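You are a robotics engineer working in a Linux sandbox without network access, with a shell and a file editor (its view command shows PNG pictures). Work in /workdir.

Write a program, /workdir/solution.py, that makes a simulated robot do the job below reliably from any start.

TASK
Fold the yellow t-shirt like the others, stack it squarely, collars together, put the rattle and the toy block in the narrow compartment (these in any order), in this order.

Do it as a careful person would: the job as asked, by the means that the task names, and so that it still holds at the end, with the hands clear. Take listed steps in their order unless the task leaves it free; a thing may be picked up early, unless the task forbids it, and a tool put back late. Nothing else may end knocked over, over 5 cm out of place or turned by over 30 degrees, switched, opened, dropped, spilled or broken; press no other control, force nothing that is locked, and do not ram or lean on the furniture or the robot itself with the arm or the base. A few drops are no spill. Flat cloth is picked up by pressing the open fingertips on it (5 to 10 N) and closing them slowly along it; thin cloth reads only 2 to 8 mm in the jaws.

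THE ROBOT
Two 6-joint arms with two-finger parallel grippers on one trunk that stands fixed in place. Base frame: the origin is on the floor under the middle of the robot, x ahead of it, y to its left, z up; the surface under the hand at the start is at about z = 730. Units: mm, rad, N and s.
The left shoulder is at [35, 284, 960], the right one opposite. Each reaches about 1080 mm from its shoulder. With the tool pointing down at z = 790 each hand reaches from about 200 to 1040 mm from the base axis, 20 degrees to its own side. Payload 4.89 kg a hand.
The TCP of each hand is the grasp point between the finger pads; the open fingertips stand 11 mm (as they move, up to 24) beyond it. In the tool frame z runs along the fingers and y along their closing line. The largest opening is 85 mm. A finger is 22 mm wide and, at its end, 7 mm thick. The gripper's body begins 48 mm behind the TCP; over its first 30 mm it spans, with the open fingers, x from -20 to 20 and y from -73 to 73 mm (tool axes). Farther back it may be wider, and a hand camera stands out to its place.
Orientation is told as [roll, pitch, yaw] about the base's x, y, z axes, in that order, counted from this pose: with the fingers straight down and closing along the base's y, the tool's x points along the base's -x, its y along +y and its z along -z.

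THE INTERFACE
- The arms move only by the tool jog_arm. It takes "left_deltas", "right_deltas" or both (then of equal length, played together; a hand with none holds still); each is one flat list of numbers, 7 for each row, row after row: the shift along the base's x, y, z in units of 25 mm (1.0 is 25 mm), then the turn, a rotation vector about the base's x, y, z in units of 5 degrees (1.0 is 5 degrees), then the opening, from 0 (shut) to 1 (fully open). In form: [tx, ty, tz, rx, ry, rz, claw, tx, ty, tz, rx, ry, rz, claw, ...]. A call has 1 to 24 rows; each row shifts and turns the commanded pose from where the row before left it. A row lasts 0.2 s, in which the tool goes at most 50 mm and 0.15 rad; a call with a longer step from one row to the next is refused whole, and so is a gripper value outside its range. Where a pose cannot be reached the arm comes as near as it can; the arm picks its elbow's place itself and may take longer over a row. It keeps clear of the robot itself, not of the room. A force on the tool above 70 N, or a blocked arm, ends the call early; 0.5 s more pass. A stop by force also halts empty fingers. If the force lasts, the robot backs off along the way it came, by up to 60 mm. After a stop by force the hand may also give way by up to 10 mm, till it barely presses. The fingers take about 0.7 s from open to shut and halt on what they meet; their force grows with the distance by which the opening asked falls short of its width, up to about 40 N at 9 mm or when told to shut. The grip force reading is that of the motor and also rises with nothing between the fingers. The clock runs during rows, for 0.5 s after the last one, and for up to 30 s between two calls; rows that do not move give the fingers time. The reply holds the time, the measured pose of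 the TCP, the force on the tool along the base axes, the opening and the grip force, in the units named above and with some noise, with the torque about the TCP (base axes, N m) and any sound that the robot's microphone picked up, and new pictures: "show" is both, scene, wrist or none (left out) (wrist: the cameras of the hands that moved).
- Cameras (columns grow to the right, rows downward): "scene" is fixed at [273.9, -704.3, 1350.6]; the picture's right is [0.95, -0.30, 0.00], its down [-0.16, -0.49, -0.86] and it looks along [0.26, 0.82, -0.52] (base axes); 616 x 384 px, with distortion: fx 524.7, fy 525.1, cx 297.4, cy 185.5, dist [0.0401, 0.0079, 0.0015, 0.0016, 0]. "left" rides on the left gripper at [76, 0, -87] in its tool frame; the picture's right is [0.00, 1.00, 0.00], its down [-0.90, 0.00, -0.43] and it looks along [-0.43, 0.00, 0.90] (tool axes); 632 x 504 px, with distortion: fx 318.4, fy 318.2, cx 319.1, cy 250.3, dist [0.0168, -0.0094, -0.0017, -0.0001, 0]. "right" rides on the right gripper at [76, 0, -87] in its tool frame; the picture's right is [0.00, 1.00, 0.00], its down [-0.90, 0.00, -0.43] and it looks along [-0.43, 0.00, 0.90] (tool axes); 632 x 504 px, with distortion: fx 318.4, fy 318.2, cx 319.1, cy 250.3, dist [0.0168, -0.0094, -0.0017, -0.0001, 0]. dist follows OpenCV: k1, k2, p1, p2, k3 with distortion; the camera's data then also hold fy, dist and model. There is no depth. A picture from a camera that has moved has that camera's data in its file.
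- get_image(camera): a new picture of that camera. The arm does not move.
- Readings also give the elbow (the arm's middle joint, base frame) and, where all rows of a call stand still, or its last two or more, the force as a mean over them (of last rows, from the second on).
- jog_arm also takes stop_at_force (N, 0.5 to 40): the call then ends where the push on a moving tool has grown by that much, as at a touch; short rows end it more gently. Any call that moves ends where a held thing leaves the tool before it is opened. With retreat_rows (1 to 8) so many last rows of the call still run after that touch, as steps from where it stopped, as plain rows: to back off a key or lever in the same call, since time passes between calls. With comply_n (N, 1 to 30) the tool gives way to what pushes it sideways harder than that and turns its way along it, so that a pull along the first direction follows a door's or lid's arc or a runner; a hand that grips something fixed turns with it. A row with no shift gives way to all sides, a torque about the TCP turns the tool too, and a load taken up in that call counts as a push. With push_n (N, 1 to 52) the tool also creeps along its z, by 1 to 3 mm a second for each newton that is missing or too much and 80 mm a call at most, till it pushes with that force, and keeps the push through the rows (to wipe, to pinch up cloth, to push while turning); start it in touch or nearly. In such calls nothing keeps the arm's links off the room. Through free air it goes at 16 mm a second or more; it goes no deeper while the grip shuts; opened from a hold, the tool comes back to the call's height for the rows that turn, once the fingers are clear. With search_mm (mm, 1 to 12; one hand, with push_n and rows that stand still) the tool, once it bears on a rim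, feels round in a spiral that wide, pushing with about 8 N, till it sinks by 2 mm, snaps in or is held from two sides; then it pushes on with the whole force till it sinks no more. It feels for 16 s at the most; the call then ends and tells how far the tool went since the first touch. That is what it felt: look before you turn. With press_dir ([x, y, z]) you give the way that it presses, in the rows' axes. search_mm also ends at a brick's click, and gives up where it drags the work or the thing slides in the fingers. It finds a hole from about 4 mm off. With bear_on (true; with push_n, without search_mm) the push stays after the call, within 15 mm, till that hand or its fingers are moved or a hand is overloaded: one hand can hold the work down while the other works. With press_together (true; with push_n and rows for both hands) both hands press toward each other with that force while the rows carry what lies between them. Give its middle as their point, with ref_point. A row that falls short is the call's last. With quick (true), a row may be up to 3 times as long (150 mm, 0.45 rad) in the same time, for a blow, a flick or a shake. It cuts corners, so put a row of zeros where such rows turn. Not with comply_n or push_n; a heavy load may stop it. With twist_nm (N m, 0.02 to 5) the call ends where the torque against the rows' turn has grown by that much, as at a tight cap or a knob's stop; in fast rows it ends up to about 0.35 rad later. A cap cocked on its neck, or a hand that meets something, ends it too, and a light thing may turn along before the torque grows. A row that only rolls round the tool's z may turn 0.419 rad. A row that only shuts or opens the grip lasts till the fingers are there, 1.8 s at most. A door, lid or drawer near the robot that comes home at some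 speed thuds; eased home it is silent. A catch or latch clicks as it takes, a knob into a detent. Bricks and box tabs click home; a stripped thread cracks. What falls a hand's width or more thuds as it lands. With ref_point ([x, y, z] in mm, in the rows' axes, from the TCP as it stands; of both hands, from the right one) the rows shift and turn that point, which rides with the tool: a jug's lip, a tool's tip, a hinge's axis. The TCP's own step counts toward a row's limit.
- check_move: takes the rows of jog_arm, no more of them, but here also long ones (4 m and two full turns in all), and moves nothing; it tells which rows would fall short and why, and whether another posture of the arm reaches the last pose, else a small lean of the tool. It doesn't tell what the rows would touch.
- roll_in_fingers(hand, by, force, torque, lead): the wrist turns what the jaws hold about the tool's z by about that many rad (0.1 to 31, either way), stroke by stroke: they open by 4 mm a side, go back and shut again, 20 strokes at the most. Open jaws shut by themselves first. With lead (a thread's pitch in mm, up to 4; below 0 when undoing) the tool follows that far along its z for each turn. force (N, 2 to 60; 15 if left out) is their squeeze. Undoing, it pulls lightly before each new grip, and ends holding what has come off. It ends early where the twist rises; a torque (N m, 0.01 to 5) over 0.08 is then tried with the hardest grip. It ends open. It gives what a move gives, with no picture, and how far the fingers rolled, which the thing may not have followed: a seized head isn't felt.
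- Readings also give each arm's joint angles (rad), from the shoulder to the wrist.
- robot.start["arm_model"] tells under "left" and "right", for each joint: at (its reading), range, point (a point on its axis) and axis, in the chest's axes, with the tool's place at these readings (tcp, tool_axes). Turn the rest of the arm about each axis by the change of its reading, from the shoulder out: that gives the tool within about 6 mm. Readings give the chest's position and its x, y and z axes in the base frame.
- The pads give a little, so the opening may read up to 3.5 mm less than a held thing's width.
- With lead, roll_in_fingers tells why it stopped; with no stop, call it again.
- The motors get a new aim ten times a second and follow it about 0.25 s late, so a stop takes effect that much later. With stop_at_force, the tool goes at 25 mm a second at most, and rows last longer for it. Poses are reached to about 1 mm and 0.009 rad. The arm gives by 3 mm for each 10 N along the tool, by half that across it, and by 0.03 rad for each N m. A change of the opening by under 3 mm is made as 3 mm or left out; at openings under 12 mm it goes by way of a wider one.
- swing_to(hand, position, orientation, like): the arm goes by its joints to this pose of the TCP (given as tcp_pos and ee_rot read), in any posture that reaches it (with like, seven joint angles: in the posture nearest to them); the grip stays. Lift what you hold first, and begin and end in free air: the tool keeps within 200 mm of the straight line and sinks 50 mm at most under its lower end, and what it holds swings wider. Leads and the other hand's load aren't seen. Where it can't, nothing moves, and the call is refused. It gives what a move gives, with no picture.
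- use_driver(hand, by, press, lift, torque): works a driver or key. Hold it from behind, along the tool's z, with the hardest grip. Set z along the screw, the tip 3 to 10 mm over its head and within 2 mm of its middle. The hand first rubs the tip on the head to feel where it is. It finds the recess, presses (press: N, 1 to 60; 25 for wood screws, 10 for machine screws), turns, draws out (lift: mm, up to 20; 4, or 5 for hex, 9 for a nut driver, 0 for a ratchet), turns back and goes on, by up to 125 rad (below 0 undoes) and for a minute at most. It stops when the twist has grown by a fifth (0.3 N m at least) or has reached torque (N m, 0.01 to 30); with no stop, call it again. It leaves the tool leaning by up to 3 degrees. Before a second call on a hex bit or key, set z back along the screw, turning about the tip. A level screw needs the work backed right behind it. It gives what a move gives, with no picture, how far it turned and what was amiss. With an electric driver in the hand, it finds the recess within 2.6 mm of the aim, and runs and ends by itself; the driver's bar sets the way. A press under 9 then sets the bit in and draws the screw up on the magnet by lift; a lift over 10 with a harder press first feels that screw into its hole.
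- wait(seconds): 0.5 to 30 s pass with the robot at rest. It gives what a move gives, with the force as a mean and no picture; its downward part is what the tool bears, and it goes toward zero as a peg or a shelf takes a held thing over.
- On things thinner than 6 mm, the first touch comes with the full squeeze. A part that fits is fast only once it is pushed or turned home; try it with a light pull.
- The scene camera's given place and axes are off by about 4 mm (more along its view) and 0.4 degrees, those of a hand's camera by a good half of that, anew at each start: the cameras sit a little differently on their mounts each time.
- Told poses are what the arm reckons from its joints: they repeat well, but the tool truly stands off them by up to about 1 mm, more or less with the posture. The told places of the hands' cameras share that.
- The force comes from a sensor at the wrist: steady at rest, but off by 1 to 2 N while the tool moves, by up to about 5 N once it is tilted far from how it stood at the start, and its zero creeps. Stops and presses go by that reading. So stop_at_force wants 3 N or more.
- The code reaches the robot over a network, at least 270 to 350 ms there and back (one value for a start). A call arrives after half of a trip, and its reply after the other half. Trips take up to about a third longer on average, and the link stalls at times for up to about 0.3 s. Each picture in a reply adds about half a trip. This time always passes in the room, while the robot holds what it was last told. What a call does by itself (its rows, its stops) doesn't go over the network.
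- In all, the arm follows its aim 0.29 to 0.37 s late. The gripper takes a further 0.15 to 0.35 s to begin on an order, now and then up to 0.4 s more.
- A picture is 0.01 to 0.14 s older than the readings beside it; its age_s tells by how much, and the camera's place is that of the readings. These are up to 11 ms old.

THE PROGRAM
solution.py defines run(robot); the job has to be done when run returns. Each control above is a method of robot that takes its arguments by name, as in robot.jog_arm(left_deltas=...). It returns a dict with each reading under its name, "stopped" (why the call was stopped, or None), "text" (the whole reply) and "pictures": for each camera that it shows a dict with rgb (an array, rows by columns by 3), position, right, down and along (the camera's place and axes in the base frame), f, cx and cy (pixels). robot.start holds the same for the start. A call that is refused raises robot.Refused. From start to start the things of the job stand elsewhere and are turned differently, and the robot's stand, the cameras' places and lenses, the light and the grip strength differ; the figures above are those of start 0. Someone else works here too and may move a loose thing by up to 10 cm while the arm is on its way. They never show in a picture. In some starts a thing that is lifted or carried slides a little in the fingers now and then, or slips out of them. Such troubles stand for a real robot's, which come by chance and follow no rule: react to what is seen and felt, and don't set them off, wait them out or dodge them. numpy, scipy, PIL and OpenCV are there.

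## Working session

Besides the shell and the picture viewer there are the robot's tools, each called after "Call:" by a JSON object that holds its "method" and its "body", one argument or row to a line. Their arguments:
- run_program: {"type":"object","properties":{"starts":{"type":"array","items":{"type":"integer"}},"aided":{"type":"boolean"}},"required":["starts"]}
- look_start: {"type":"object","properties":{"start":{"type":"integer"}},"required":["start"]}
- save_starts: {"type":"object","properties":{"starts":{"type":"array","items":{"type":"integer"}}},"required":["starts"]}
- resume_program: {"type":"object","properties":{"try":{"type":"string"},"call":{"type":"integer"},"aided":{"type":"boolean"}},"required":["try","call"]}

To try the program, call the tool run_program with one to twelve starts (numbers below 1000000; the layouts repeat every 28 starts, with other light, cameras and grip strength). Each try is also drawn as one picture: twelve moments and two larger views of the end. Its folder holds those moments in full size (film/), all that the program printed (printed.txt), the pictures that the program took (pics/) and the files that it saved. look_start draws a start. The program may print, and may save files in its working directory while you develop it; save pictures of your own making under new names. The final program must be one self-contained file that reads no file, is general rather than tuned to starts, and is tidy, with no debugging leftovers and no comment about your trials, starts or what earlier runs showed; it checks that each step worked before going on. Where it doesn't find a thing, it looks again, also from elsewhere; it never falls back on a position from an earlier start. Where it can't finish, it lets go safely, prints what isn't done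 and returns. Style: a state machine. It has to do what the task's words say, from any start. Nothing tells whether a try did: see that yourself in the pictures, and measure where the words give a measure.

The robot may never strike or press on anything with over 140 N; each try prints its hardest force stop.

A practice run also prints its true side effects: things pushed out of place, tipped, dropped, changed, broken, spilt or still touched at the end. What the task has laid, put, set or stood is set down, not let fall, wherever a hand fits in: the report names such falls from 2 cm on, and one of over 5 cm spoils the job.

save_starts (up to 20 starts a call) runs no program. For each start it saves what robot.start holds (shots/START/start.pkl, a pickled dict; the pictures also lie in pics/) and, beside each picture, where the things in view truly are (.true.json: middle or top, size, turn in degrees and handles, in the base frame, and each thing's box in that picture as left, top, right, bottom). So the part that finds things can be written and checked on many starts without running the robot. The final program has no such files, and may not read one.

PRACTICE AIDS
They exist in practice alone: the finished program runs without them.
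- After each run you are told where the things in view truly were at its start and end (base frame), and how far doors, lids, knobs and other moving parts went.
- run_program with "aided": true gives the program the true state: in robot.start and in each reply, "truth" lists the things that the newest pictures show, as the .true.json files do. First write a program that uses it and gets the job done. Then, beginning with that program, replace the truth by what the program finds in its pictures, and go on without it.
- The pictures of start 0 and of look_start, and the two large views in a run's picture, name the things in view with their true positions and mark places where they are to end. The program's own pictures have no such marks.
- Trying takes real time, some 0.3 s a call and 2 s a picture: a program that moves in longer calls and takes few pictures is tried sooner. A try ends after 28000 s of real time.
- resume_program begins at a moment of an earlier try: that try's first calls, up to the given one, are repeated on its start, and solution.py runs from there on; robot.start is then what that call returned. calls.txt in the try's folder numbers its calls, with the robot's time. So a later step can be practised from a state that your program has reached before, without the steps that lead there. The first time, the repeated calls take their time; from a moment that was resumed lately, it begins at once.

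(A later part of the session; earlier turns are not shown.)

```bash
cd /workdir && cat src/50_shirt.py src/60_moves.py
```

```text
# ---------------------------------------------------------------- the shirt's shape

def traced(corners, step):
    """Points at even steps along the line through the corners."""
    run = np.r_[0, np.cumsum(np.linalg.norm(np.diff(corners, axis=0), axis=1))]
    stations = np.linspace(0, run[-1], max(2, round(run[-1] / step) + 1))
    return np.c_[np.interp(stations, run, corners[:, 0]), np.interp(stations, run, corners[:, 1])]


def mirrored(half):
    return np.vstack([half[::-1] * [1, -1], half])


def depth_field(grid, mask):
    """How far each cell lies inside the mask; below 0 outside."""
    return grid.cell * (ndimage.distance_transform_edt(mask) - ndimage.distance_transform_edt(~mask) + 0.5 - mask)


# In the shirt's frame s runs from the tips of the collar to the hem.
LENGTH, HALF_WIDTH = 346.0, 126.0
SLEEVE_TIP = (92.0, 205.0)
HALF_PATTERN = np.array([(10, 0), (8, 22), (0, 44), (12, 50), (40, 110), SLEEVE_TIP, (160, 164), (149, 130),
                         (LENGTH, HALF_WIDTH), (LENGTH, 0)])
PATTERN = mirrored(HALF_PATTERN)
SHOULDER_LINE = traced(mirrored(np.vstack([HALF_PATTERN[:5], (51, 130)])), 5)
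BODY_LINE = traced(np.array([(190, -129), (LENGTH, -HALF_WIDTH), (LENGTH, HALF_WIDTH), (190, 129)]), 10)
PATTERN_GRID = Grid((170, 0), 500, 2.0)
PATTERN_DEPTH = depth_field(PATTERN_GRID, cv2.fillPoly(np.zeros((500, 500), np.uint8),
                                                       [PATTERN_GRID.index(PATTERN).round().astype(np.int32)], 1) > 0)


class Outline:
    """The shirt as it is seen from above."""

    def __init__(self, grid, mask, leaf):
        self.grid, self.mask = grid, mask
        self.points, self.leaf = grid.points[mask], grid.points[mask & leaf]
        self.centre, self.area = self.points.mean(0), mask.sum() * grid.cell ** 2
        self.depth = depth_field(grid, mask)
        contours = cv2.findContours(mask.astype(np.uint8), cv2.RETR_EXTERNAL, cv2.CHAIN_APPROX_NONE)[0]
        rim = ndimage.gaussian_filter1d(max(contours, key=len)[:, 0].astype(float), 1.0, axis=0, mode="wrap")
        self.rim = traced(grid.corner + grid.cell * np.vstack([rim, rim[:1]]), 2.0)[:-1]

    def depth_at(self, points):
        return self.grid.sample(self.depth, points)

    def inward(self, span):
        """At each point of the rim, the direction that halves its corner, with arms of this span."""
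        chord = np.roll(self.rim, -round(span / 2), 0) - np.roll(self.rim, round(span / 2), 0)
        return np.arctan2(-chord[:, 0], chord[:, 1])

    def corners(self):
        """(tip, inward direction, how far it sticks out: 0 to 1) of the outline's points."""
        def bare_share(radius):
            kernel = disc(2 * radius / self.grid.cell).astype(np.float32)
            return 1 - self.grid.sample(cv2.filter2D(self.mask.astype(np.float32), -1, kernel / kernel.sum()), self.rim)

        sharp, lonely = bare_share(16), bare_share(45)
        peaks = (sharp == ndimage.maximum_filter1d(sharp, 17, mode="wrap")) & (sharp > 0.6)
        return list(zip(self.rim[peaks], self.inward(20)[peaks], ((sharp + lonely) / 2)[peaks]))

    def misfits(self, place, line):
        frame = Frame(*place)
        beyond = np.minimum(PATTERN_GRID.sample(PATTERN_DEPTH, frame.local(self.rim[::12])) + 12, 0)
        return np.r_[self.depth_at(frame.place(line)), beyond / 4] / math.sqrt(len(line))

    def fitted(self, line, guesses):
        """(misfit in mm, Frame) of the best match of this part of the pattern with the rim."""
        guesses = sorted(guesses, key=lambda place: np.abs(self.misfits(place, line)).sum())[:6]
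        fits = [optimize.least_squares(self.misfits, guess, args=(line,), loss="soft_l1", f_scale=0.4,
                                       x_scale=[1, 1, 0.01], max_nfev=30) for guess in guesses]
        best = min(fits, key=lambda fit: fit.cost)
        return np.linalg.norm(best.fun), Frame(*best.x)

    def shoulders(self):
        """(misfit, the shirt's frame) as told by the collar and the shoulders alone."""
        ways = self.inward(90)[::3]
        return self.fitted(SHOULDER_LINE, [[*(dip - 10 * heading(way)), way] for dip, way in zip(self.rim[::3], ways)])

    def whole(self, frame):
        """(misfit, the shirt's frame) as told by all its edges but the sleeves'."""
        return self.fitted(np.vstack([SHOULDER_LINE[6:-6:2], BODY_LINE]), [[*frame.origin, frame.angle]])

    def shows_print(self, frame):
        s, t = frame.local(self.leaf).T
        return ((s > 50) & (s < 190) & (np.abs(t) < 60)).sum() * self.grid.cell ** 2 > 40

    def across(self, frame, first, last):
        """The right and the left edge between two stations along the frame."""
        s, t = frame.local(self.rim).T
        band = t[(s > first) & (s < last)]
        if len(band) < 4:
            raise Setback("the shirt isn't where it was laid")
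        return band.min(), band.max()

    def along(self, frame, right, left):
        """The near and the far edge between two lines along the frame."""
        return self.across(frame.moved(0, -math.pi / 2), -left, -right)

    def squared(self, frame):
        """(frame, length, width) of the folded shirt; the frame stands at its middle, turned to its sides."""
        for _ in range(2):
            near, far = self.along(frame, -55, 55)
            stations = np.linspace(near + 45, far - 25, 9)
            edges = np.array([self.across(frame, s - 8, s + 8) for s in stations])
            slope, shift = np.polyfit(stations - (near + far) / 2, edges.mean(1), 1)
            frame = Frame(*frame.at((near + far) / 2, shift), frame.angle + slope)
        return frame, far - near, np.ptp(frame.local(self.rim)[:, 1])


# ---------------------------------------------------------------- the moves that fold

LAID = TABLE + 32
FOLDED_LENGTH, FOLDED_WIDTH = 174.0, 160.0
# The ways of a fold, as (share of the distance, share of the height).
ARC = [((1 - math.cos(k * math.pi / 6)) / 2, math.sin(k * math.pi / 6)) for k in range(1, 7)]
PEAK = [(0.02, 0.08), (0.36, 0.92), (0.5, 1), (0.64, 0.92), (0.98, 0.1), (1, 0)]


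def fold_stops(start, end, way, height, last_z):
    return [(start + share * (end - start), TABLE + 27 + share * (last_z - TABLE - 27) + rise * height, 0.0)
            for share, rise in way]


def trail_move(hand, grip, inward, middle, place, level=TABLE):
    """Hangs the shirt from one corner and drags it out in a line, towards the hand's own side."""
    side = SIDE[hand]
    turn = wrap(place.angle - side * rad(69) - inward)
    way = [(-200, 1200), (-200, 1150), (-110, 1050), (40, 900), (170, 780), (200, 770)]
    stops = [(grip, level + 110, 0.0), (middle, 1200, turn)] + [(place.at(0, side * t), z, turn) for t, z in way]
    return Carry(grip, inward + side * rad(27), stops, slack=rad(45), z=level + 30)


def spread_move(hand, grip, inward, span, place):
    """One hand's part in hanging the shirt taut between two far corners and drawing it out."""
    side = SIDE[hand]
    turn = wrap(place.angle - side * math.pi / 2 - inward)
    way = [(-250, 1060), (-250, 1010), (-40, 790), (0, LAID)]
    stops = [(grip, 900, 0.0)] + [(place.at(s, side * span / 2), z, turn) for s, z in way]
    return Carry(grip, inward, stops, slack=rad(45), z=TABLE + 30)


def lay_flat_move(shirt, place):
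    """Lifts the shirt by its shoulders and lays it down hem first; it turns over if it lay collar away."""
    flip = 1 if math.cos(place.angle - shirt.angle) > 0 else -1
    turn = wrap(place.angle - shirt.angle, math.pi)
    carries = {}
    for hand, side in SIDE.items():
        t = flip * side
        way = [(350, 1115), (350, 1080), (100, 800), (46, LAID)]
        stops = [(shirt.at(120, t * 96), 1000, 0.0)] + [(place.at(s, side * 96), z, turn) for s, z in way]
        carries[hand] = Carry(shirt.at(49, t * 100), shirt.angle - t * rad(25), stops, slack=rad(15), z=TABLE + 30)
    return [carries]


def side_fold_move(outline, shirt, side):
    """Folds one side of the shirt, with its sleeve, towards the middle."""
    hem = outline.along(shirt, *sorted((side * 85, side * 110)))[1] - 15
    edge = abs(outline.across(shirt, hem - 10, hem + 5)[side > 0]) - 14
    start, end = shirt.at(hem, side * edge), shirt.at(hem, side * (FOLDED_WIDTH - 3 - edge))
    corner = Carry(start, shirt.angle + math.pi / 2, fold_stops(start, end, ARC, 40, TABLE + 36), slack=rad(15), z=TABLE + 30)
    s, t = (shirt.local(outline.rim) * [1, side]).T
    tip = np.argmax(t - 0.45 * s)
    s, t = s[tip] + 4, t[tip] - 15
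    short = 22 if t < 170 else 0
    start, end = shirt.at(s, side * t), shirt.at(s, side * (FOLDED_WIDTH + short - t))
    stops = fold_stops(start, end, PEAK, 0.78 * (t - FOLDED_WIDTH / 2), TABLE + 40)
    sleeve = Carry(start, shirt.angle + math.pi / 2, stops, slack=rad(90), z=TABLE + 30)
    return [{hand: corner, OTHER[hand]: sleeve} for hand in HANDS]


def half_fold_move(outline, strip):
    """Folds the hem over to the shoulders."""
    collar, hem = outline.along(strip, -55, 55)
    middle = np.mean(outline.across(strip, hem - 25, hem - 8))
    carries = {}
    for hand, side in SIDE.items():
        t = middle + side * 58
        s = outline.along(strip, t - 8, t + 8)[1] - 9
        start, end = strip.at(s, t), strip.at(2 * (collar + FOLDED_LENGTH) + 25 - s, side * 58)
        carries[hand] = Carry(start, strip.angle, fold_stops(start, end, PEAK, 115, TABLE + 45), z=TABLE + 31)
    return [carries]


def stack_move(outline, packet, length, pile, level=TABLE):
    """Lifts the folded shirt by its fold and lays it on the pile, collar first. packet points to the fold."""
    flip = 1 if math.cos(pile.angle - packet.angle) > 0 else -1
    turn = wrap(pile.angle - packet.angle, math.pi)
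    hang = length - 11
    carries = {}
    for hand, side in SIDE.items():
        t = flip * side * 59
        s = outline.along(packet, t - 8, t + 8)[1] - 11
        stops = [(packet.at(s - back, t), level + rise, 0.0) for back, rise in ((0, 60), (85, 170), (105, 260))]
        top, far = PILE_TOP + hang + 24, length / 2
        way = [(far, top + 30), (far, top - 13), (far - 80, top - 78), (far - 133, top - 126), (far - hang + 4, PILE_TOP + 37)]
        stops += [(pile.at(a, side * 59), z, turn) for a, z in way]
        carries[hand] = Carry(packet.at(s, t), packet.angle, stops, z=level + 34)
    return [carries]


# ---------------------------------------------------------------- where there is room to work

Work = collections.namedtuple("Work", "ground grips angles")
WORK = {
    "trail": Work(np.array([(-40, -250), (45, -250), (95, 50), (95, 215), (-100, 215), (-100, 50)]),
                  {"right": [(0, -200), (0, 170)], "left": [(0, 200), (0, -170)]}, {0: 0}),
    "spread": Work(np.array([(15, -215), (15, 215), (-170, 150), (-256, -115), (-170, -135)]),
                   {"right": [(0, -190), (-250, -190), (-170, 0)], "left": [(0, 190), (-250, 190)]},
                   {20: 0, 10: 0.1, 0: 0.3, -10: 0.8, -20: 1.5}),
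    "flat": Work(PATTERN, {"right": [(335, -112), (335, 0), (96, 190), (40, -96)], "left": [(335, 112), (335, 0), (96, -190), (40, 96)]},
                 {0: 0, 10: 0.3, -10: 0.3, 20: 1.0, -20: 1.0}),
}


def reach_cost(hand, points):
    radius = np.linalg.norm(points - SHOULDER[hand][:2], axis=-1)
    return (np.maximum(radius - 850, 0) / 60) ** 2 + (np.maximum(275 - points[..., 0], 0) / 25) ** 2 + (radius / 1200) ** 2


def best_place(work, table, room, toys):
    """(cost, Frame) of the best place for this kind of work; a toy in the way adds to the cost."""
    origins = Grid((table.front + 190, table.right + 400), (190, 400), 12.0).points.reshape(-1, 1, 2)
    rim = traced(np.vstack([work.ground, work.ground[:1]]), 30)
    options = []
    for degrees, extra in work.angles.items():
        turned = Frame(0, 0, rad(degrees))
        points = origins + turned.place(rim)
        cost = extra + (np.maximum(38 - room(points).min(1), 0) / 9) ** 2
        cost += (np.maximum(26 - table.inside(points).min(1), 0) / 7) ** 2
        for hand, grips in work.grips.items():
            cost += reach_cost(hand, origins + turned.place(grips)).sum(1)
        inner = origins + turned.place(np.vstack([rim, (rim + rim.mean(0)) / 2, rim.mean(0)]))
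        for toy in toys:
            cost += 1.5 * (np.linalg.norm(inner - toy.origin, axis=-1).min(1) < TOY_ROOM)
        options.append((cost.min(), Frame(*origins[cost.argmin(), 0], rad(degrees))))
    return min(options, key=lambda option: option[0])


TOY_ROOM = 85.0
TOY_GRIP_Z, TOY_LIFT = TABLE + 27, 46.0


def toy_moves(name, toy, spot, ways, fits):
    """The ways to take a toy to the spot: squarely and to lie along one of the ways, or anyhow if they are None."""
    rattle, anyhow = name == "rattle", ways is None
    lead = 26 if rattle else 0
    closings = [math.pi / 2] if rattle else [0, math.pi / 2]
    turns = np.radians([0, 25, -25, 50, -50]) if anyhow else [wrap(way - toy.angle) for way in ways]
    slack, most_lean = (rad(55 if rattle else 15), rad(63)) if anyhow else (rad(15 if rattle else 0), rad(40))
    moves = []
    for closing, turn, hand in itertools.product(closings, turns, HANDS):
        grip, end = toy.at(lead, 0), spot + lead * heading(toy.angle + turn)
        high = TOY_GRIP_Z + TOY_LIFT
        stops = [(grip, high, 0.0), (end, high, turn), (end, TOY_GRIP_Z - 4, turn)]
        moves.append({hand: Carry(grip, toy.angle + closing, stops, slack, TOY_GRIP_Z, most_lean, rad(6), fits)})
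    return moves


def tray_moves(tray, goal, side):
    """Slides the tray by the outer wall of its narrow compartment."""
    z = TABLE + 36
    return [{hand: Carry(tray.at(s, side * 157), tray.angle + math.pi / 2,
                         [(goal.at(s, side * 157), z, wrap(goal.angle - tray.angle))], z=z, most_lean=rad(50), more_lean=0)}
            for hand in HANDS for s in (-10, -60)]
```

```bash
cd /workdir && head -c 29000 src/70_job.py
```

```text
# ---------------------------------------------------------------- the job

State = enum.Enum("State", "SURVEY MAKE_ROOM INSPECT HANG TRAIL SPREAD LAY_FLAT FOLD_SIDES FOLD_HALF STACK "
                           "CHECK_STACK RETURN_TRAY PUT_TOYS DONE")
CLOTH_STATES = {State[name] for name in "INSPECT HANG TRAIL SPREAD LAY_FLAT FOLD_SIDES FOLD_HALF STACK CHECK_STACK".split()}
MOST_VISITS = collections.defaultdict(lambda: 12, {State.SURVEY: 4, State.INSPECT: 30})
SEARCH_POINTS = [(750, -250), (750, 200), (500, -250), (500, 200), (1000, -250), (1000, 200), (750, 600)]


class Job:
    """The state machine. Each state is the method of its name and returns the state that follows."""

    def __init__(self, robot):
        self.arms, self.visits = Arms(robot), collections.Counter()
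        self.table = self.tray = self.tray_home = self.pile = self.places = None
        self.toys, self.toys_to_put = {}, list(TOY_SOLIDS)
        self.outline = self.shirt = self.shirt_at = self.shirt_level = None
        self.sides_to_fold, self.stacked = [], False

    def run(self, state=State.SURVEY):
        while state is not State.DONE:
            self.visits[state] += 1
            if self.visits[state] > MOST_VISITS[state]:
                state = self.give_up(state)
                continue
            try:
                state = getattr(self, state.name.lower())()
            except Setback as setback:
                state = self.recover(state, setback)
        self.finish()

    # ---- finding things

    def locate_tray(self, pictures=()):
        """Looks at the tray and the pile from above, searching for them if need be."""
        guesses = [self.pile] if self.pile else [find_pile(picture, (750, 0), 600) for picture in pictures]
        for point in [guess.origin for guess in guesses if guess] + SEARCH_POINTS:
            for _ in range(2):
                picture = self.arms.look(np.add(point, (70, 40)), 440)
                pile = find_pile(picture, point, 420)
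                if pile is None:
                    break
                if distance(pile.origin, point) < 70:
                    pile = find_pile(picture, pile.origin, 150) or pile
                    tray = find_tray(picture, pile)
                    if tray:
                        self.pile, self.tray = pile, tray
                        return picture
                point = pile.origin
        raise Setback("the tray with the pile isn't found")

    def narrow_side(self):
        return -np.sign(self.tray.local(self.pile.origin)[1])

    def on_free_table(self):
        outside_tray = self.table.room(self.table.under(self.tray))
        return lambda points: (self.table.inside(points) > 4) & (outside_tray(points) > 5)

    def locate_toy(self, name):
        near = [self.toys[name].origin] if name in self.toys else []
        around = [(self.table.front + u, self.tray.origin[1] + v) for u in (560, 330) for v in (380, 80, 620)]
        for point, height in [(point, 330) for point in near] + [(point, 470) for point in near + around]:
            picture = self.arms.look(np.add(point, (30, 0)), height)
            found = find_toys(picture, point, 400, self.on_free_table())
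            self.toys.update({other: frame for other, (_, frame) in found.items()})
            if name in found:
                return
        raise Setback(f"the {name} isn't found")

    def observe(self, ahead=110, thickness=3):
        """Finds the shirt's outline, with as many pictures as it takes to see all of it."""
        grid = Grid(self.shirt_at, 480, 1.5)
        known, mask, leaf = (np.zeros(grid.points.shape[:2], bool) for _ in range(3))
        aims = [self.shirt_at + shift for shift in ((ahead, 0), (100, -250), (100, 250), (330, 0), (-80, 0))]
        for _ in range(6):
            view = TopView(self.arms.look(aims.pop(0), 470), grid, self.shirt_level + thickness)
            mask |= view.shirt() & ~known
            leaf |= view.leaf() & ~known
            known |= view.seen
            hidden = grown(mask, 5) & ~known
            if hidden.sum() > 12:
                aims.insert(0, grid.points[part_with_most(hidden, hidden)].mean(0) + (70, 0))
            elif mask.any():
                self.outline = Outline(grid, part_with_most(closed(mask, 5), mask), leaf)
                self.shirt_at = self.outline.centre
                return self.outline
            if not aims:
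                break
        raise Setback("the shirt isn't found")

    def planned(self, alternatives):
        plan = best_plan(alternatives)
        if plan is None:
            raise Setback("the hands can't get there")
        return plan[1]

    # ---- making room

    def survey(self):
        pictures = [self.arms.robot.start["pictures"][hand] for hand in HANDS] if self.pile is None else []
        pictures.append(self.locate_tray(pictures))
        self.tray_home = self.tray_home or self.tray
        for shift in ((-200, 100), (200, 300), (-200, 560), (200, 560)):
            pictures.append(self.arms.look(self.tray.origin + shift, 470))
        self.table = TableMap()
        for picture in pictures:
            self.table.add(picture)
        self.table.find_edges(self.tray)
        sightings = [(score, name, frame) for picture in pictures
                     for name, (score, frame) in find_toys(picture, self.tray.origin + (0, 250), 420, self.on_free_table()).items()]
        self.toys = {name: frame for _, name, frame in sorted(sightings, key=lambda sighting: sighting[0])}
        for name in TOY_SOLIDS:
            if name not in self.toys:
                self.locate_toy(name)
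        self.table.settle(self.tray, self.toys.values())
        if not self.table.cloth.any():
            raise Setback("the yellow shirt isn't found")
        self.shirt_at, self.shirt_level = self.table.grid.points[self.table.cloth].mean(0), TABLE
        return State.MAKE_ROOM

    def toys_in(self, cells, margin):
        room = self.table.room(cells)
        return [name for name, toy in self.toys.items() if room(toy.place(np.vstack(TOY_SOLIDS[name])[:, :2])).min() < margin]

    def cost_of_sliding(self, goal):
        """What it costs to slide the tray there, with the toys that have to give way; infinite if it can't go."""
        if goal is self.tray:
            return 0.0
        swept, corners = self.table.under(self.tray, goal), goal.place(TRAY[0][:, :2])
        on_table = self.table.front + 15 < corners[:, 0].min() and corners[:, 0].max() < self.table.back - 15
        if not on_table or (swept & self.table.taken).any() or not best_plan(tray_moves(self.tray, goal, self.narrow_side())):
            return math.inf
        toys = sum(1 + min(reach_cost(hand, self.toys[name].origin) for hand in HANDS) / 3 for name in self.toys_in(swept, 20))
        return 1.2 + distance(goal.origin, self.tray.origin) / 300 + toys

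    def rearrange(self, tray, needed):
        """Takes the toys off the needed cells and out of the tray's way, and slides the tray to its place."""
        swept = self.table.under(self.tray, tray) & (tray is not self.tray)
        for name in sorted(self.toys, key=lambda name: self.toys[name].origin[0]):
            if name in self.toys_in(needed, 35) + self.toys_in(swept, 20):
                self.set_aside(name, needed | swept | self.table.cloth, self.toys[name].origin)
        if tray is not self.tray:
            self.slide_tray(tray)

    def make_room(self):
        """Chooses the places to work at, with the tray where it is or pushed back, and clears them."""
        options = []
        for tray in [self.tray] + [Frame(*(self.tray.origin + (push, 0)), 0) for push in (50, 90, 120, 150)]:
            sliding = self.cost_of_sliding(tray)
            if sliding < math.inf:
                room = self.table.in_the_way(tray, {})
                places = {kind: best_place(work, self.table, room, self.toys.values()) for kind, work in WORK.items()}
                options.append((1.5 * sliding + sum(cost for cost, _ in places.values()), tray, places))
        _, tray, places = min(options, key=lambda option: option[0])
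        self.places = {kind: frame for kind, (_, frame) in places.items()}
        self.rearrange(tray, self.table.grid.drawn([self.places[kind].place(work.ground) for kind, work in WORK.items()]))
        return State.INSPECT

    def slide_tray(self, goal):
        plan = self.planned(tray_moves(self.tray, goal, self.narrow_side()))
        (hand, (hover, grip, end)), = plan.items()
        self.arms.travel({hand: hover}, opening=0.35)
        self.arms.follow({hand: [backed_off(grip, 30)]})
        blocked = self.arms.follow({hand: [grip]}, stop_at_force=8)
        if not blocked:
            self.arms.set_jaws([hand], [0.0, 0.0])
        if blocked or not 2 < self.arms.width(hand) < 12:
            self.arms.let_go([hand], 0.35)
            raise Missed("the tray's wall was missed")
        blocked = self.arms.follow({hand: [end]}, stop_at_force=18)
        self.arms.let_go([hand], 0.35)
        if blocked:
            raise Setback("the tray doesn't slide")
        self.pile, self.tray = self.pile_with(goal), goal

    def pile_with(self, tray):
        return Frame(*tray.place(self.tray.local(self.pile.origin)), self.pile.angle + tray.angle - self.tray.angle)

    # ---- the toys

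    def plan_toy(self, name, spot, ways, toys):
        def fits(hand, grip):
            arm, fingers = links(hand, grip), grip[:2] + np.outer([-44, 44], heading(grip[3] + math.pi / 2))
            return room(fingers).min() > 12 and clears(arm, room, 50) and clears(arm, self.table.tall, 320)

        room = self.table.in_the_way(self.tray, {other: toy for other, toy in toys.items() if other != name})
        return best_plan(toy_moves(name, toys[name], spot, ways, fits))

    def move_toy(self, name, spot, ways, floor):
        """Takes the toy to the spot and sets it down. Returns False if no hand can do that."""
        for _ in range(4):
            toy, plan = self.toys[name], self.plan_toy(name, spot, ways, self.toys)
            if plan is None:
                return False
            (hand, (hover, grip, lifted, over, down)), = plan[1].items()
            self.arms.travel({hand: hover}, opening=1.0)
            found = find_toys(self.arms.picture(hand), toy.origin, 190, self.on_free_table())
            if name not in found:
                self.locate_toy(name)
                continue
            seen = self.toys[name] = found[name][1]
            if distance(seen.origin, toy.origin) < 12 and abs(wrap(seen.angle - toy.angle, math.pi / 2)) < rad(12):
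                grip[:2] += seen.origin - toy.origin
                break
        else:
            raise Setback(f"the {name} doesn't keep its place")
        self.arms.opening[hand] = 0.8
        self.arms.follow({hand: [backed_off(grip, 45)]})
        blocked = self.arms.follow({hand: [grip]}, stop_at_force=8)
        if not blocked:
            self.arms.set_jaws([hand], [0.0, 0.0])
        if blocked or not 20 < self.arms.width(hand) < 60:
            self.arms.let_go([hand], 0.8)
            raise Missed(f"the {name} was missed")
        self.arms.carry({hand: [lifted, over]}, pace=30)
        self.toys[name] = Frame(*spot, seen.angle + over[3] - lifted[3])
        self.set_down(hand, raised(down, down[2] + floor - TABLE))
        return True

    def set_down(self, hand, pose):
        self.arms.follow({hand: [pose]}, stop_at_force=5)
        held = self.arms.width(hand)
        self.arms.let_go([hand], min(1.0, (held + 14) / 85))
        if held < 8:
            raise Setback("the toy has slipped from the fingers")

    def set_aside(self, name, needed, near):
        """Puts the toy on a free spot, well in reach and close to near, where it doesn't block the other."""
        points = self.table.grid.points[::3, ::3].reshape(-1, 2)
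        free = self.table.room(self.table.taken | self.table.under(self.tray))(points) > 80
        free &= (self.table.room(needed)(points) > TOY_ROOM) & (self.table.inside(points) > 70)
        for other, toy in self.toys.items():
            free &= (other == name) | (np.linalg.norm(points - toy.origin, axis=1) > 125)
        points = points[free]
        cost = np.linalg.norm(points - near, axis=1) / 150 + np.minimum(*(reach_cost(hand, points) for hand in HANDS))
        spots = points[np.argsort(cost)]
        while len(spots):
            toys = {**self.toys, name: Frame(*spots[0], self.toys[name].angle)}
            others_free = all(self.plan_toy(other, toy.origin, None, toys) for other, toy in toys.items() if other != name)
            if others_free and self.move_toy(name, spots[0], None, TABLE):
                return
            spots = spots[np.linalg.norm(spots - spots[0], axis=1) > 50]
        raise Setback(f"there is no spot for the {name}")

    def put_toys(self):
        if not self.toys_to_put:
            return State.DONE
        name = self.toys_to_put[0]
        self.locate_toy(name)
        spot = self.tray.at(48 if name == "rattle" else -66, self.narrow_side() * COMPARTMENT_OFFSET)
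        ways = self.tray.angle + np.radians([0, 180, 12, 168, -12, 192] if name == "rattle" else range(0, 360, 30))
        if self.move_toy(name, spot, ways, TRAY_FLOOR):
            del self.toys[name]
            self.toys_to_put.remove(name)
        else:
            self.set_aside(name, self.table.under(self.tray), self.tray.at(-150, self.narrow_side() * 270))
        return State.PUT_TOYS

    # ---- spreading the shirt

    def work(self, alternatives, opening=0.35, force=6, pace=35.0):
        """Pinches the cloth, carries it through the stops of the best plan and lets go."""
        plan = self.planned(alternatives)
        self.arms.pinch(plan, opening, force)
        self.arms.carry({hand: poses[2:] for hand, poses in plan.items()}, pace)
        self.arms.let_go(list(plan))

    def inspect(self):
        outline = self.observe()
        misfit, self.shirt = outline.shoulders()
        if misfit > 5.5:
            self.shirt = None
            return State.HANG
        facing = math.cos(self.shirt.angle - self.places["flat"].angle)
        if outline.shows_print(self.shirt) != (facing < 0):
            return State.HANG
        misfit, whole = outline.whole(self.shirt)
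        if misfit < 5 and distance(whole.at(170, 0), self.places["flat"].at(170, 0)) < 45 and facing > 0.95:
            self.shirt, self.sides_to_fold = whole, [-1, 1]
            return State.FOLD_SIDES
        return State.LAY_FLAT if best_plan(lay_flat_move(self.shirt, self.places["flat"])) else State.HANG

    def hang(self):
        """The right hand takes a corner: of a spread shirt, one that will bring its back to the top."""
        outline = self.outline

        def merit(corner):
            tip, _, sticks_out = corner
            if self.shirt is None:
                return sticks_out + (outline.centre[1] - tip[1]) / 1500 + distance(tip, outline.centre) / 3000
            side = 1 if outline.shows_print(self.shirt) else -1
            return -min(distance(tip, self.shirt.at(s, side * t)) for s, t in (SLEEVE_TIP, (LENGTH, HALF_WIDTH)))

        for hand in ("right", "left"):
            for tip, inward, _ in sorted(outline.corners(), key=merit, reverse=True):
                move = trail_move(hand, tip + 18 * heading(inward), inward, outline.centre, self.places["trail"], self.shirt_level)
                plan = best_plan([{hand: move}])
                if plan:
                    self.arms.park([OTHER[hand]])
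                    self.arms.pinch(plan[1])
                    self.drag_out(hand, plan[1][hand][2:])
                    return State.SPREAD
        raise Setback("no corner of the shirt is in reach")

    def drag_out(self, hand, poses):
        self.shirt_at, self.shirt_level = poses[1][:2], TABLE
        self.arms.carry({hand: poses[:3]}, rest=3)
        self.shirt_at = self.places["trail"].origin
        self.arms.carry({hand: poses[3:]})

    def trail(self):
        """The one hand that holds the shirt drags it out anew."""
        hand = next(hand for hand in HANDS if self.arms.holds(hand))
        self.arms.park([OTHER[hand]])
        here = self.arms.pose(hand)
        move = trail_move(hand, here[:2], here[3] - SIDE[hand] * rad(117), here[:2], self.places["trail"], max(TABLE, here[2] - 110))
        way = move.from_grip(hand, pose_at(here, here[2], here[3]))
        if way is None:
            raise Setback("the shirt can't be dragged out from here")
        self.drag_out(hand, way[1])
        return State.SPREAD

    def spread(self):
        """The free hand takes the far end of the trail; if that is long enough, both spread the shirt."""
        holder = next(hand for hand in HANDS if self.arms.holds(hand))
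        free, here = OTHER[holder], self.arms.pose(holder)
        outline = self.observe(ahead=60)
        far = np.argmax(np.linalg.norm(outline.rim - here[:2], axis=1))
        inward = outline.inward(24)[far]
        grip = outline.rim[far] + 17 * heading(inward)
        span = distance(grip, here) - 8
        place = self.places["spread"]
        held = spread_move(holder, here[:2], here[3] - SIDE[holder] * math.pi / 2, span, place).from_grip(holder, here)
        plan = held and agree({holder: [(held[0], [here, here] + held[1])],
                               free: spread_move(free, grip, inward, span, place).ways(free)})
        if span < 345 or not plan:
            self.arms.pinch(self.planned([{free: Carry(grip, inward, [], slack=rad(90), z=TABLE + 30)}]))
            self.arms.let_go([holder])
            return State.TRAIL
        self.arms.pinch({free: plan[1][free]})
        self.shirt_at = place.at(-90, 0)
        self.arms.carry({hand: poses[2:] for hand, poses in plan[1].items()})
        self.arms.let_go(HANDS)
        return State.INSPECT

    def lay_flat(self):
        plan = self.planned(lay_flat_move(self.shirt, self.places["flat"]))
        self.arms.pinch(plan)
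        self.shirt_at = self.places["flat"].at(190, 0)
        self.arms.carry({hand: poses[2:4] for hand, poses in plan.items()}, rest=4)
        self.arms.carry({hand: poses[4:] for hand, poses in plan.items()})
        self.arms.let_go(HANDS)
        return State.INSPECT

    # ---- folding and stacking

    def fold_sides(self):
        side = self.sides_to_fold[0]
        self.work(side_fold_move(self.outline, self.shirt, side), pace=25)
        edge = abs(self.observe().across(self.shirt, 0, LENGTH)[side > 0])
        if edge > FOLDED_WIDTH / 2 + 18:
            raise Setback("the side didn't stay folded")
        self.sides_to_fold.pop(0)
        return State.FOLD_SIDES if self.sides_to_fold else State.FOLD_HALF

    def fold_half(self):
        strip, length, width = self.outline.squared(self.shirt)
        if abs(length - LENGTH) > 25 or abs(width - FOLDED_WIDTH) > 24:
            raise Setback("the folded sides are untidy")
        self.work(half_fold_move(self.outline, strip), opening=0.4, pace=28)
        self.shirt, self.shirt_at = strip, strip.at(-85, 0)
        return State.STACK

    def packet(self):
        """Looks at the folded shirt. Returns its frame, which points to the fold, and its length."""
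        self.shirt, length, width = self.observe(ahead=50, thickness=12).squared(self.shirt)
        if abs(length - FOLDED_LENGTH) > 26 or abs(width - FOLDED_WIDTH) > 26:
            raise Setback("the folded shirt has the wrong size")
        return self.shirt, length

    def stack(self):
        packet, length = self.packet()
        self.locate_tray()
        self.table.cloth = self.table.grid.drawn([self.outline.rim])
        options = []
        for tray in [self.tray] + [self.tray_home.moved((-x, y)) for x in (0, 60, 120) for y in (0, 60, 120)]:
            cost = self.cost_of_sliding(tray) + 1.2 * (distance(tray.origin, self.tray_home.origin) > 15)
            if cost < math.inf and not (self.table.under(self.tray, tray) & grown(self.table.cloth, 11)).any():
                plan = best_plan(stack_move(self.outline, packet, length, self.pile_with(tray)))
                options += [(cost + 1.3 * plan[0], tray)] if plan else []
        if not options:
            raise Setback("the pile is out of reach")
        tray = min(options, key=lambda option: option[0])[1]
        if tray is not self.tray:
            self.rearrange(tray, self.table.cloth)
            self.locate_tray()
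        self.lay_on_pile(packet, length, self.pile)
        return State.CHECK_STACK

    def lay_on_pile(self, packet, length, aim):
        plan = self.planned(stack_move(self.outline, packet, length, aim, self.shirt_level))
        self.arms.pinch(plan, opening=0.45, force=7)
        self.arms.carry({hand: poses[2:5] for hand, poses in plan.items()}, pace=30)
        self.arms.carry({hand: poses[5:6] for hand, poses in plan.items()}, pace=30, rest=5)
        self.shirt, self.shirt_at, self.shirt_level = aim.moved(0, math.pi), aim.origin, PILE_TOP
        self.arms.carry({hand: poses[6:] for hand, poses in plan.items()}, pace=25)
        self.arms.let_go(HANDS, 0.45)

    def check_stack(self):
        packet, length = self.packet()
        self.stacked = True
        self.table.cloth[:] = False
        return State.RETURN_TRAY

    def return_tray(self):
        if distance(self.tray.origin, self.tray_home.origin) > 15:
            self.rearrange(self.tray_home, self.table.cloth)
        return State.PUT_TOYS

    # ---- when something goes wrong

    def release(self):
        """Lowers whatever the hands hold until it rests, and lets go."""
        hands = [hand for hand in HANDS if self.arms.opening[hand] == 0]
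        if hands:
            poses = {hand: self.arms.pose(hand) for hand in hands}
            low = {hand: leaned_into_reach(hand, raised(pose, min(pose[2], LAID))) for hand, pose in poses.items()}
            paths = {hand: [low[hand]] for hand in hands if self.arms.holds(hand) and low[hand] is not None}
            if paths:
                self.arms.follow(paths, stop_at_force=5)
            self.arms.let_go(hands, 0.75)

    def recover(self, state, setback):
        holding = [hand for hand in HANDS if self.arms.holds(hand)]
        if state in CLOTH_STATES and len(holding) == 1 and state is not State.TRAIL:
            return state if isinstance(setback, Missed) else State.TRAIL
        try:
            self.release()
        except Setback:
            self.arms.opening = dict.fromkeys(HANDS, 1.0)
        if state in (State.FOLD_SIDES, State.FOLD_HALF, State.STACK) and isinstance(setback, Missed):
            return state
        if state in CLOTH_STATES:
            return State.INSPECT
        return State.SURVEY if state is State.MAKE_ROOM else state

    def give_up(self, state):
        self.release()
        return State.RETURN_TRAY if state in CLOTH_STATES else State.DONE

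    def finish(self):
        self.arms.park(HANDS)
        undone = ([] if self.stacked else ["folding and stacking the shirt"]) + [f"putting the {name} away" for name in self.toys_to_put]
        print("Not done: " + ", ".join(undone) if undone else "The job is done.")


def run(robot):
    Job(robot).run()
```

```bash
cd /workdir && cat tools/build.py tools/dev_tail.py tools/os.sh tools/ed.py tmp/tp.py; cat tmp/e2.py; ls runs | tail -20; ls; nproc
```

```text
#!/usr/bin/env python3
# build.py final | build.py [stop=A,B] [from=runs/X/sNNN_STATE.bin] [max=HANG:2,..] [first=STATE]
import sys,glob,base64,os,py_compile
os.chdir('/workdir')
src=''.join(open(f).read() for f in sorted(glob.glob('src/[1-9]0_*.py')))
a=dict(x.split('=',1) if '=' in x else (x,1) for x in sys.argv[1:])
if 'final' not in a:
    blob,first,n='','SURVEY',0
    if 'from' in a:
        blob=base64.b64encode(open(a['from'],'rb').read()).decode();b=os.path.basename(a['from'])[:-4];n=int(b[1:4]);first=b[5:]
    mx={k:int(v) for k,v in (x.split(':') for x in a.get('max','').split(',') if x)}
    src+=open('tools/dev_tail.py').read()+f"\nSTOP_AT={a.get('stop','').split(',')}\nMAX_VISITS={mx}\nCALL0={n}\nFIRST={a.get('first',first)!r}\nBLOB={blob!r}\n"
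    if 'extra' in a: src+=open(a['extra']).read()
open('solution.py','w').write(src);py_compile.compile('solution.py',doraise=True)


# ======== dev only
import pickle, zlib, base64, time, traceback, functools
np.set_printoptions(precision=2, suppress=True, linewidth=200)
_J = {}
def log(*a):
    with open('log.txt', 'a') as f: f.write(' '.join(str(v) for v in a) + '\n')
Frame.__repr__ = lambda f: 'F(%.0f %.0f %.0f)' % (*f.origin, math.degrees(f.angle))
def _short(v):
    if isinstance(v, tuple): return '(' + ' '.join(_short(x) for x in v) + ')'
    if isinstance(v, float): return '%.1f' % v
    return str(v)
def _spy(cls, name, args=False):
    f = getattr(cls, name)
    def g(*a, **k):
        r = f(*a, **k); log('   ', name, _short(a[1:]) if args else '', _short(r)); return r
    setattr(cls, name, g)
for _n in ('shoulders', 'whole', 'squared', 'shows_print'): _spy(Outline, _n)
def _pp(p): return '[%.0f %.0f %.0f y%.0f l%.0f]' % (*p[:3], math.degrees(p[3]), math.degrees(math.hypot(*p[4:])))
_bp = Job.planned
def _planned(self, alt):
    p = _bp(self, alt)
    for h, ps in p.items(): log('    plan', h, *[_pp(q) for q in ps[1:]])
    return p
Job.planned = _planned
_pin = Arms.pinch
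def _pinch(self, plan, *a, **k):
    try: _pin(self, plan, *a, **k)
    finally: log('    pinch', *[h + _pp(self.pose(h)) + ' w%.1f' % self.width(h) for h in plan])
Arms.pinch = _pinch
_car = Arms.carry
def _carry(self, paths, *a, **k):
    try: _car(self, paths, *a, **k)
    finally: log('    carry', *[h + _pp(self.pose(h)) + ' w%.1f' % self.width(h) for h in paths])
Arms.carry = _carry
_obs = Job.observe
def _observe(self, *a, **k):
    o = _obs(self, *a, **k); log('    outline', o.centre.round(), 'area %.0f' % o.area, 'pic', _J['robot'].npic)
    pic = _J['robot'].pic; g = Grid(o.centre, 260, 1.3); v = TopView(pic, g, self.shirt_level + 3)
    im = v.rgb.astype(np.uint8)[:, :, ::-1].copy()
    for p in g.index(o.rim[::4]).round().astype(int): cv2.circle(im, tuple(int(x) for x in p), 0, (0, 0, 255))
    cv2.imwrite('o%02d_%s.png' % (len(_J.setdefault('obs', [])), _J['state']), im.transpose(1, 0, 2)[::-1, ::-1]); _J['obs'].append(1)
    return o
Job.observe = _observe
def _dump(job):
    def conv(v):
        if isinstance(v, Frame): return ('F', *v.origin, v.angle)
        if isinstance(v, Outline): return ('O', v.grid.corner, v.grid.cell, v.mask)
        if isinstance(v, TableMap): return ('T', v.bare, v.cloth, v.taken, v.front, v.back, v.right)
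        if isinstance(v, dict): return {k: conv(x) for k, x in v.items()}
        return v
    return zlib.compress(pickle.dumps({k: conv(v) for k, v in job.__dict__.items() if k not in ('arms', 'visits')}))
def _load(job, blob):
    def conv(v):
        if isinstance(v, dict): return {k: conv(x) for k, x in v.items()}
        if isinstance(v, tuple) and isinstance(v[0], str):
            if v[0] == 'F': return Frame(*v[1:])
            if v[0] == 'O':
                half = v[3].shape[0] * v[2] / 2
                return Outline(Grid(v[1] + half, half, v[2]), v[3], v[3] & False)
            t = TableMap(); t.bare, t.cloth, t.taken, t.front, t.back, t.right = v[1:]
            if t.front: t.tall = t.room(t.taken & (t.grid.points[..., 0] > t.front + 470))
            return t
        return v
    job.__dict__.update(conv(pickle.loads(zlib.decompress(blob))))
class _Stop(BaseException): pass
def _wrap(st):
    name = st.name.lower(); f = getattr(Job, name)
    def g(self):
        r = _J['robot']; _J['state'] = name
        log('==', st.name, 'call', r.n, 't=%.0f' % self.arms.reading['clock'], 'real %.0f' % (time.time() - _J['t0']))
        open('s%03d_%s.bin' % (r.n, st.name), 'wb').write(_dump(self))
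        if st.name in STOP_AT or self.visits[st] > MAX_VISITS.get(st.name, 99): raise _Stop()
        try: out = f(self)
        except Setback as e:
            log('  !!', type(e).__name__, e, '| line', traceback.extract_tb(e.__traceback__)[1].lineno); print('!!', st.name, str(e)[:80]); raise
        if name in ('survey', 'make_room', 'stack'):
            log('    tray', self.tray, 'pile', self.pile, 'toys', self.toys, 'edges', np.round([self.table.front, self.table.back, self.table.right]), self.places)
        return out
    setattr(Job, name, g)
for _s in State:
    if _s is not State.DONE: _wrap(_s)
class _Proxy:
    def __init__(s, r, n): s.r, s.n, s.start, s.Refused, s.npic = r, n, r.start, r.Refused, 0
    def jog_arm(s, **k):
        s.n += 1; out = s.r.jog_arm(**k)
        if (out['stopped'] and 'stop_at_force' not in k) or any('out of reach' in key for key in out): log('    TEXT', out['text'][:900].replace('\n', ' | '))
        if 'sound' in out['text'].lower() or 'thud' in out['text']: log('    SOUND', [l for l in out['text'].split('\n') if 'sound' in l.lower() or 'thud' in l])
        return out
    def get_image(s, **k):
        out = s.r.get_image(**k); s.n += 1; s.npic += 1; s.pic = out['pictures'][k['camera']]
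        for t in out.get('truth') or []:
            if t['name'] == 'baby t-shirt' and _J.get('last') != str(t['centre']) + str(t['top_z']):
                _J['last'] = str(t['centre']) + str(t['top_z']); log('    truth', t['centre'], 'top', t['top_z'], 'open', t['lies_open'], 'corners', t['corners'])
        return out
def run(robot):
    _J['t0'] = time.time(); _J['robot'] = _Proxy(robot, CALL0)
    job = Job(_J['robot'])
    if BLOB: _load(job, base64.b64decode(BLOB))
    try: job.run(State[FIRST])
    except _Stop: log('stopped (dev)')
    log('end call', _J['robot'].n, 't=%.0f' % job.arms.reading['clock'], 'real %.0f' % (time.time() - _J['t0']))
def side_views(job, z=790):
    """low views of the shirt, from the left and from the front"""
    arms = job.arms; c = job.shirt_at
    for name, way, hand in (('L', job.shirt.angle + math.pi / 2 * (1 if math.cos(job.shirt.angle) < 0 else -1), 'left'), ('F', wrap(job.shirt.angle, math.pi), 'right')):
        for tilt in (76, 70, 64, 58, 50):
            tilt = rad(tilt); d = 290
            pose = pose_at(c - d * math.sin(tilt) * heading(way), z + d * math.cos(tilt), wrap(way), (tilt - CAMERA_TILT) * heading(way))
            pose[:3] -= turn_of(pose) @ CAMERA_OFFSET
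            if pose[2] > 795 and links(hand, pose) is not None: break
        else: continue
        try:
            arms.park([OTHER[hand]]); arms.travel({hand: pose}, 1.0)
        except Setback: continue
        pic = arms.picture(hand); im = pic['rgb'][::-1, ::-1, ::-1][170:330, 170:460]
        cv2.imwrite('v%s%d.png' % (name, _J['robot'].n), cv2.resize(im, None, fx=1.5, fy=1.5, interpolation=cv2.INTER_CUBIC))
    arms.park(HANDS)
#!/bin/bash
# os.sh scale run... : one row of observations per run
sc=$1; shift
python3 - $sc "$@" <<'P'
import sys,glob,cv2,numpy as np,os
sc=float(sys.argv[1]);rows=[];pat=os.environ.get('PAT','o*.png')
for r in sys.argv[2:]:
    fs=sorted(glob.glob(f'/workdir/runs/{r}/{pat}'));ims=[]
    for f in fs:
        im=cv2.resize(cv2.imread(f),None,fx=sc,fy=sc,interpolation=cv2.INTER_AREA)
        cv2.putText(im,r.split('start')[1]+' '+os.path.basename(f)[:9],(2,11),0,0.38,(255,255,255),1);ims.append(im)
    n=int(1800/ims[0].shape[1])
    for i in range(0,len(ims),n): rows.append(np.hstack(ims[i:i+n]))
W=max(r.shape[1] for r in rows)
cv2.imwrite('/workdir/tmp/a.png',np.vstack([cv2.copyMakeBorder(r,0,0,0,W-r.shape[1],0) for r in rows]))
P
def sub(p,a,b,n=1):
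    import glob
    p=glob.glob(f'/workdir/src/{p}*')[0] if not p.startswith(('tools','tmp')) else '/workdir/'+p
    s=open(p).read(); assert s.count(a)>=1,(p,a); assert n!=1 or s.count(a)==1,('many',p,a); open(p,'w').write(s.replace(a,b))
def between(p,a,b,new):
    import glob
    p=glob.glob(f'/workdir/src/{p}*')[0]
    s=open(p).read(); i=s.index(a); j=s.index(b,i); open(p,'w').write(s[:i]+new+s[j:])
import sys;sys.path.insert(0,'tools')
from lay import *
import pickle,time,glob
exec(''.join(open(f).read() for f in sorted(glob.glob('src/[1-7]0_*.py'))))
Frame.__repr__ = lambda f: '(%.0f %.0f %.0f)' % (*f.origin, math.degrees(f.angle))
def outline(poly):
    g=Grid(poly.mean(0),400,1.5);m=cv2.fillPoly(np.zeros(g.points.shape[:2],np.uint8),[g.index(poly).round().astype(np.int32)],1)>0
    return Outline(g,m,m&False)
def make(s):
    T=things(s);j=Job.__new__(Job);hx,hy=T['baby t-shirt']['centre'][:2]
    F=188+50*round((hx-128-188)/50)
    py=T['square plate']['centre'][1] if 'square plate' in T else T['napkin']['centre'][1]-8 if 'napkin' in T else {7:890,27:890,22:540,24:540}[s]
    p=T['folded baby t-shirt'];j.pile=Frame(*p['centre'][:2],rad(p['yaw']+90))
    j.tray=j.tray_home=Frame(*T['gift tray']['centre'][:2],rad(T['gift tray']['yaw']+90)) if 'gift tray' in T else Frame(*j.pile.at(0,52),j.pile.angle)
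    j.toys={n:Frame(*T[n]['centre'][:2],rad(T[n]['yaw']-90)) for n in TOY_SOLIDS}
    t=j.table=TableMap();X,Y=t.grid.points[...,0]-F,t.grid.points[...,1]-py
    t.bare=(X>0)&(X<700)&(Y>-990)&~((abs(X-125)<85)&(Y>-85))&~((X>257)&(Y>-107))&~((X>480)&(Y>-135))&~t.under(j.tray)
    t.cloth=np.hypot(*(t.grid.points-[hx,hy]).transpose(2,0,1))<100
    t.find_edges(j.tray);t.settle(j.tray,j.toys.values());j.F=F;j.heap=np.array([hx,hy]);j.B=np.array(T['baby t-shirt']['own_corners'][1][:2])
    return j
def c(p): return '--' if not p else '%.1f'%p[0]
def fake_move(j):
    def mv(name,spot,ways,floor):
        p=j.plan_toy(name,spot,ways,j.toys)
        if p:
            (h,ps),=p[1].items();j.o+=' %s:%s%s>%s'%(name[-5:-3],h[0],c(p),spot.round().astype(int));j.toys[name]=Frame(*spot,j.toys[name].angle+ps[3][3]-ps[2][3])
        return bool(p)
    j.move_toy=mv
    def sl(g):
        j.o+=' SLIDE%s'%(g.origin-j.tray.origin).round();j.pile=j.pile_with(g);j.tray=g
    j.slide_tray=sl;j.locate_tray=lambda:None;j.locate_toy=lambda n:None
for s in [int(a) for a in sys.argv[1:]] or range(28):
    t0=time.time();j=make(s);j.o='';fake_move(j)
    try:
        j.make_room();P=j.places;W=P['flat']
        j.o+=' | W%s'%W.moved((-j.F,0))
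        j.o+=' hang '+c(best_plan([{'right':trail_move('right',j.B+18*heading(rad(55)),rad(55),j.heap,P['trail'])}]))
        here=pose_at(P['trail'].at(0,-200),770,rad(-48));g=P['trail'].at(60,185)
        held=spread_move('right',here[:2],here[3]+math.pi/2,380,P['spread']).from_grip('right',here)
        j.o+=' spr '+c(held and agree({'right':[(held[0],[here,here]+held[1])],'left':spread_move('left',g,rad(-125),380,P['spread']).ways('left')}))
        G=Frame(*P['spread'].at(-190,105),P['spread'].angle-rad(38-75)+rad(-0))
        G=Frame(*P['spread'].at(-185,100),P['spread'].angle+rad(-37))
        j.o+=' lay '+c(best_plan(lay_flat_move(G,W)))
        o=outline(W.place(PATTERN))
        j.o+=' sides '+c(best_plan(side_fold_move(o,W,-1)))+' '+c(best_plan(side_fold_move(o,W,1)))
        o=outline(W.place([(0,-80),(346,-76),(346,76),(0,80)]));j.o+=' half '+c(best_plan(half_fold_move(o,o.squared(W)[0])))
        j.outline=o=outline(W.place([(0,-80),(178,-80),(178,80),(0,80)]));pk,L,_=o.squared(W);j.packet=lambda:(pk,L);j.shirt_level=TABLE
        j.lay_on_pile=lambda a,b,p:setattr(j,'o',j.o+' stack '+c(best_plan(stack_move(o,a,b,p))))
        j.stack();j.table.cloth[:]=False;j.return_tray();j.toys_to_put=list(TOY_SOLIDS)
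        for k in range(5):
            if j.put_toys() is State.DONE:break
    except Setback as e: j.o+=' !!'+str(e)
    print(s,j.F,j.o.replace('. ',' ').replace('.]',']'),'%.0fs'%(time.time()-t0),flush=True)
VAR=[dict(t=100,tw=0,tilt=0,path='A'),dict(t=100,tw=35,tilt=0,path='A'),dict(t=100,tw=0,tilt=35,path='A'),dict(t=100,tw=0,tilt=0,path='B'),
     dict(t=125,tw=0,tilt=0,path='A'),dict(t=125,tw=0,tilt=35,path='A'),dict(t=145,tw=0,tilt=35,path='A'),dict(t=100,tw=-25,tilt=0,path='A'),dict(t=115,tw=25,tilt=35,path='B')]
def _x(self):
    place=self.places['flat'];off=int(abs(self.tray_home.origin[0])//7+abs(self.tray_home.origin[1])//7)
    for i in range(len(VAR)):
        k=(off+i)%len(VAR);v=VAR[k];shirt=self.shirt;turn=wrap(place.angle-shirt.angle,math.pi);car={}
        T=v['t'];s0=np.interp(T,[50,110,205],[12,40,92])+14
        for hand,side in SIDE.items():
            way={'A':[(350,1115),(350,1080),(s0+51,800),(s0-3,LAID)],'B':[(350,1115),(350,1080),(s0+150,835),(s0+30,795),(s0-3,LAID)]}[v['path']]
            stops=[(shirt.at(120,side*(T-4)),1000,0.0)]+[(place.at(s,side*(T-4)),z,turn-side*rad(v['tw'])) for s,z in way]
            car[hand]=Carry(shirt.at(s0,side*T),shirt.angle-side*rad(25),stops,slack=rad(15),z=TABLE+30)
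        plan=best_plan([car])
        if not plan: log('VAR',k,'no plan');continue
        plan=plan[1]
        for h in plan:
            for p in plan[h][4:]:
                if v['tilt'] and math.hypot(*p[4:])<0.5:
                    q=p.copy();q[4:]+=rad(v['tilt'])*heading(place.angle);q[:2]-=14*heading(place.angle)
                    if links(h,q) is not None: p[:]=q
        self.arms.pinch(plan);self.shirt_at=place.at(190,0)
        self.arms.carry({h:p[2:4] for h,p in plan.items()},rest=4)
        self.arms.carry({h:p[4:6] for h,p in plan.items()})
        if i<3: self.arms.robot.r.get_image(camera='scene');self.arms.robot.n+=1
        self.arms.carry({h:p[6:] for h,p in plan.items()})
        self.arms.let_go(HANDS,0.3 if v['tilt'] else 0.42)
        _J['state']='v%d'%k
        o=self.observe();e,self.shirt=o.shoulders();e2,w=o.whole(self.shirt)
        log('VAR',k,i,'fit %.1f %.1f'%(e,e2),'tips',[round(-o.depth_at(w.at(95,s*198)[None])[0]) for s in (1,-1)],'area %.0f'%o.area)
        if e>7: self.shirt=Frame(*place.origin,place.angle)
    raise _Stop()
Job.lay_flat=_x
020_start1
021_start19
021_start27
022_start19
022_start27
023_start19
023_start27
024_start17
024_start19
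024_start7
025_start11
025_start2
025_start4
025_start9
026_start11
027_start0
027_start14
027_start15
027_start24
027_start8
__pycache__
pics
runs
shots
solution.py
src
start0
tmp
tools
2
```

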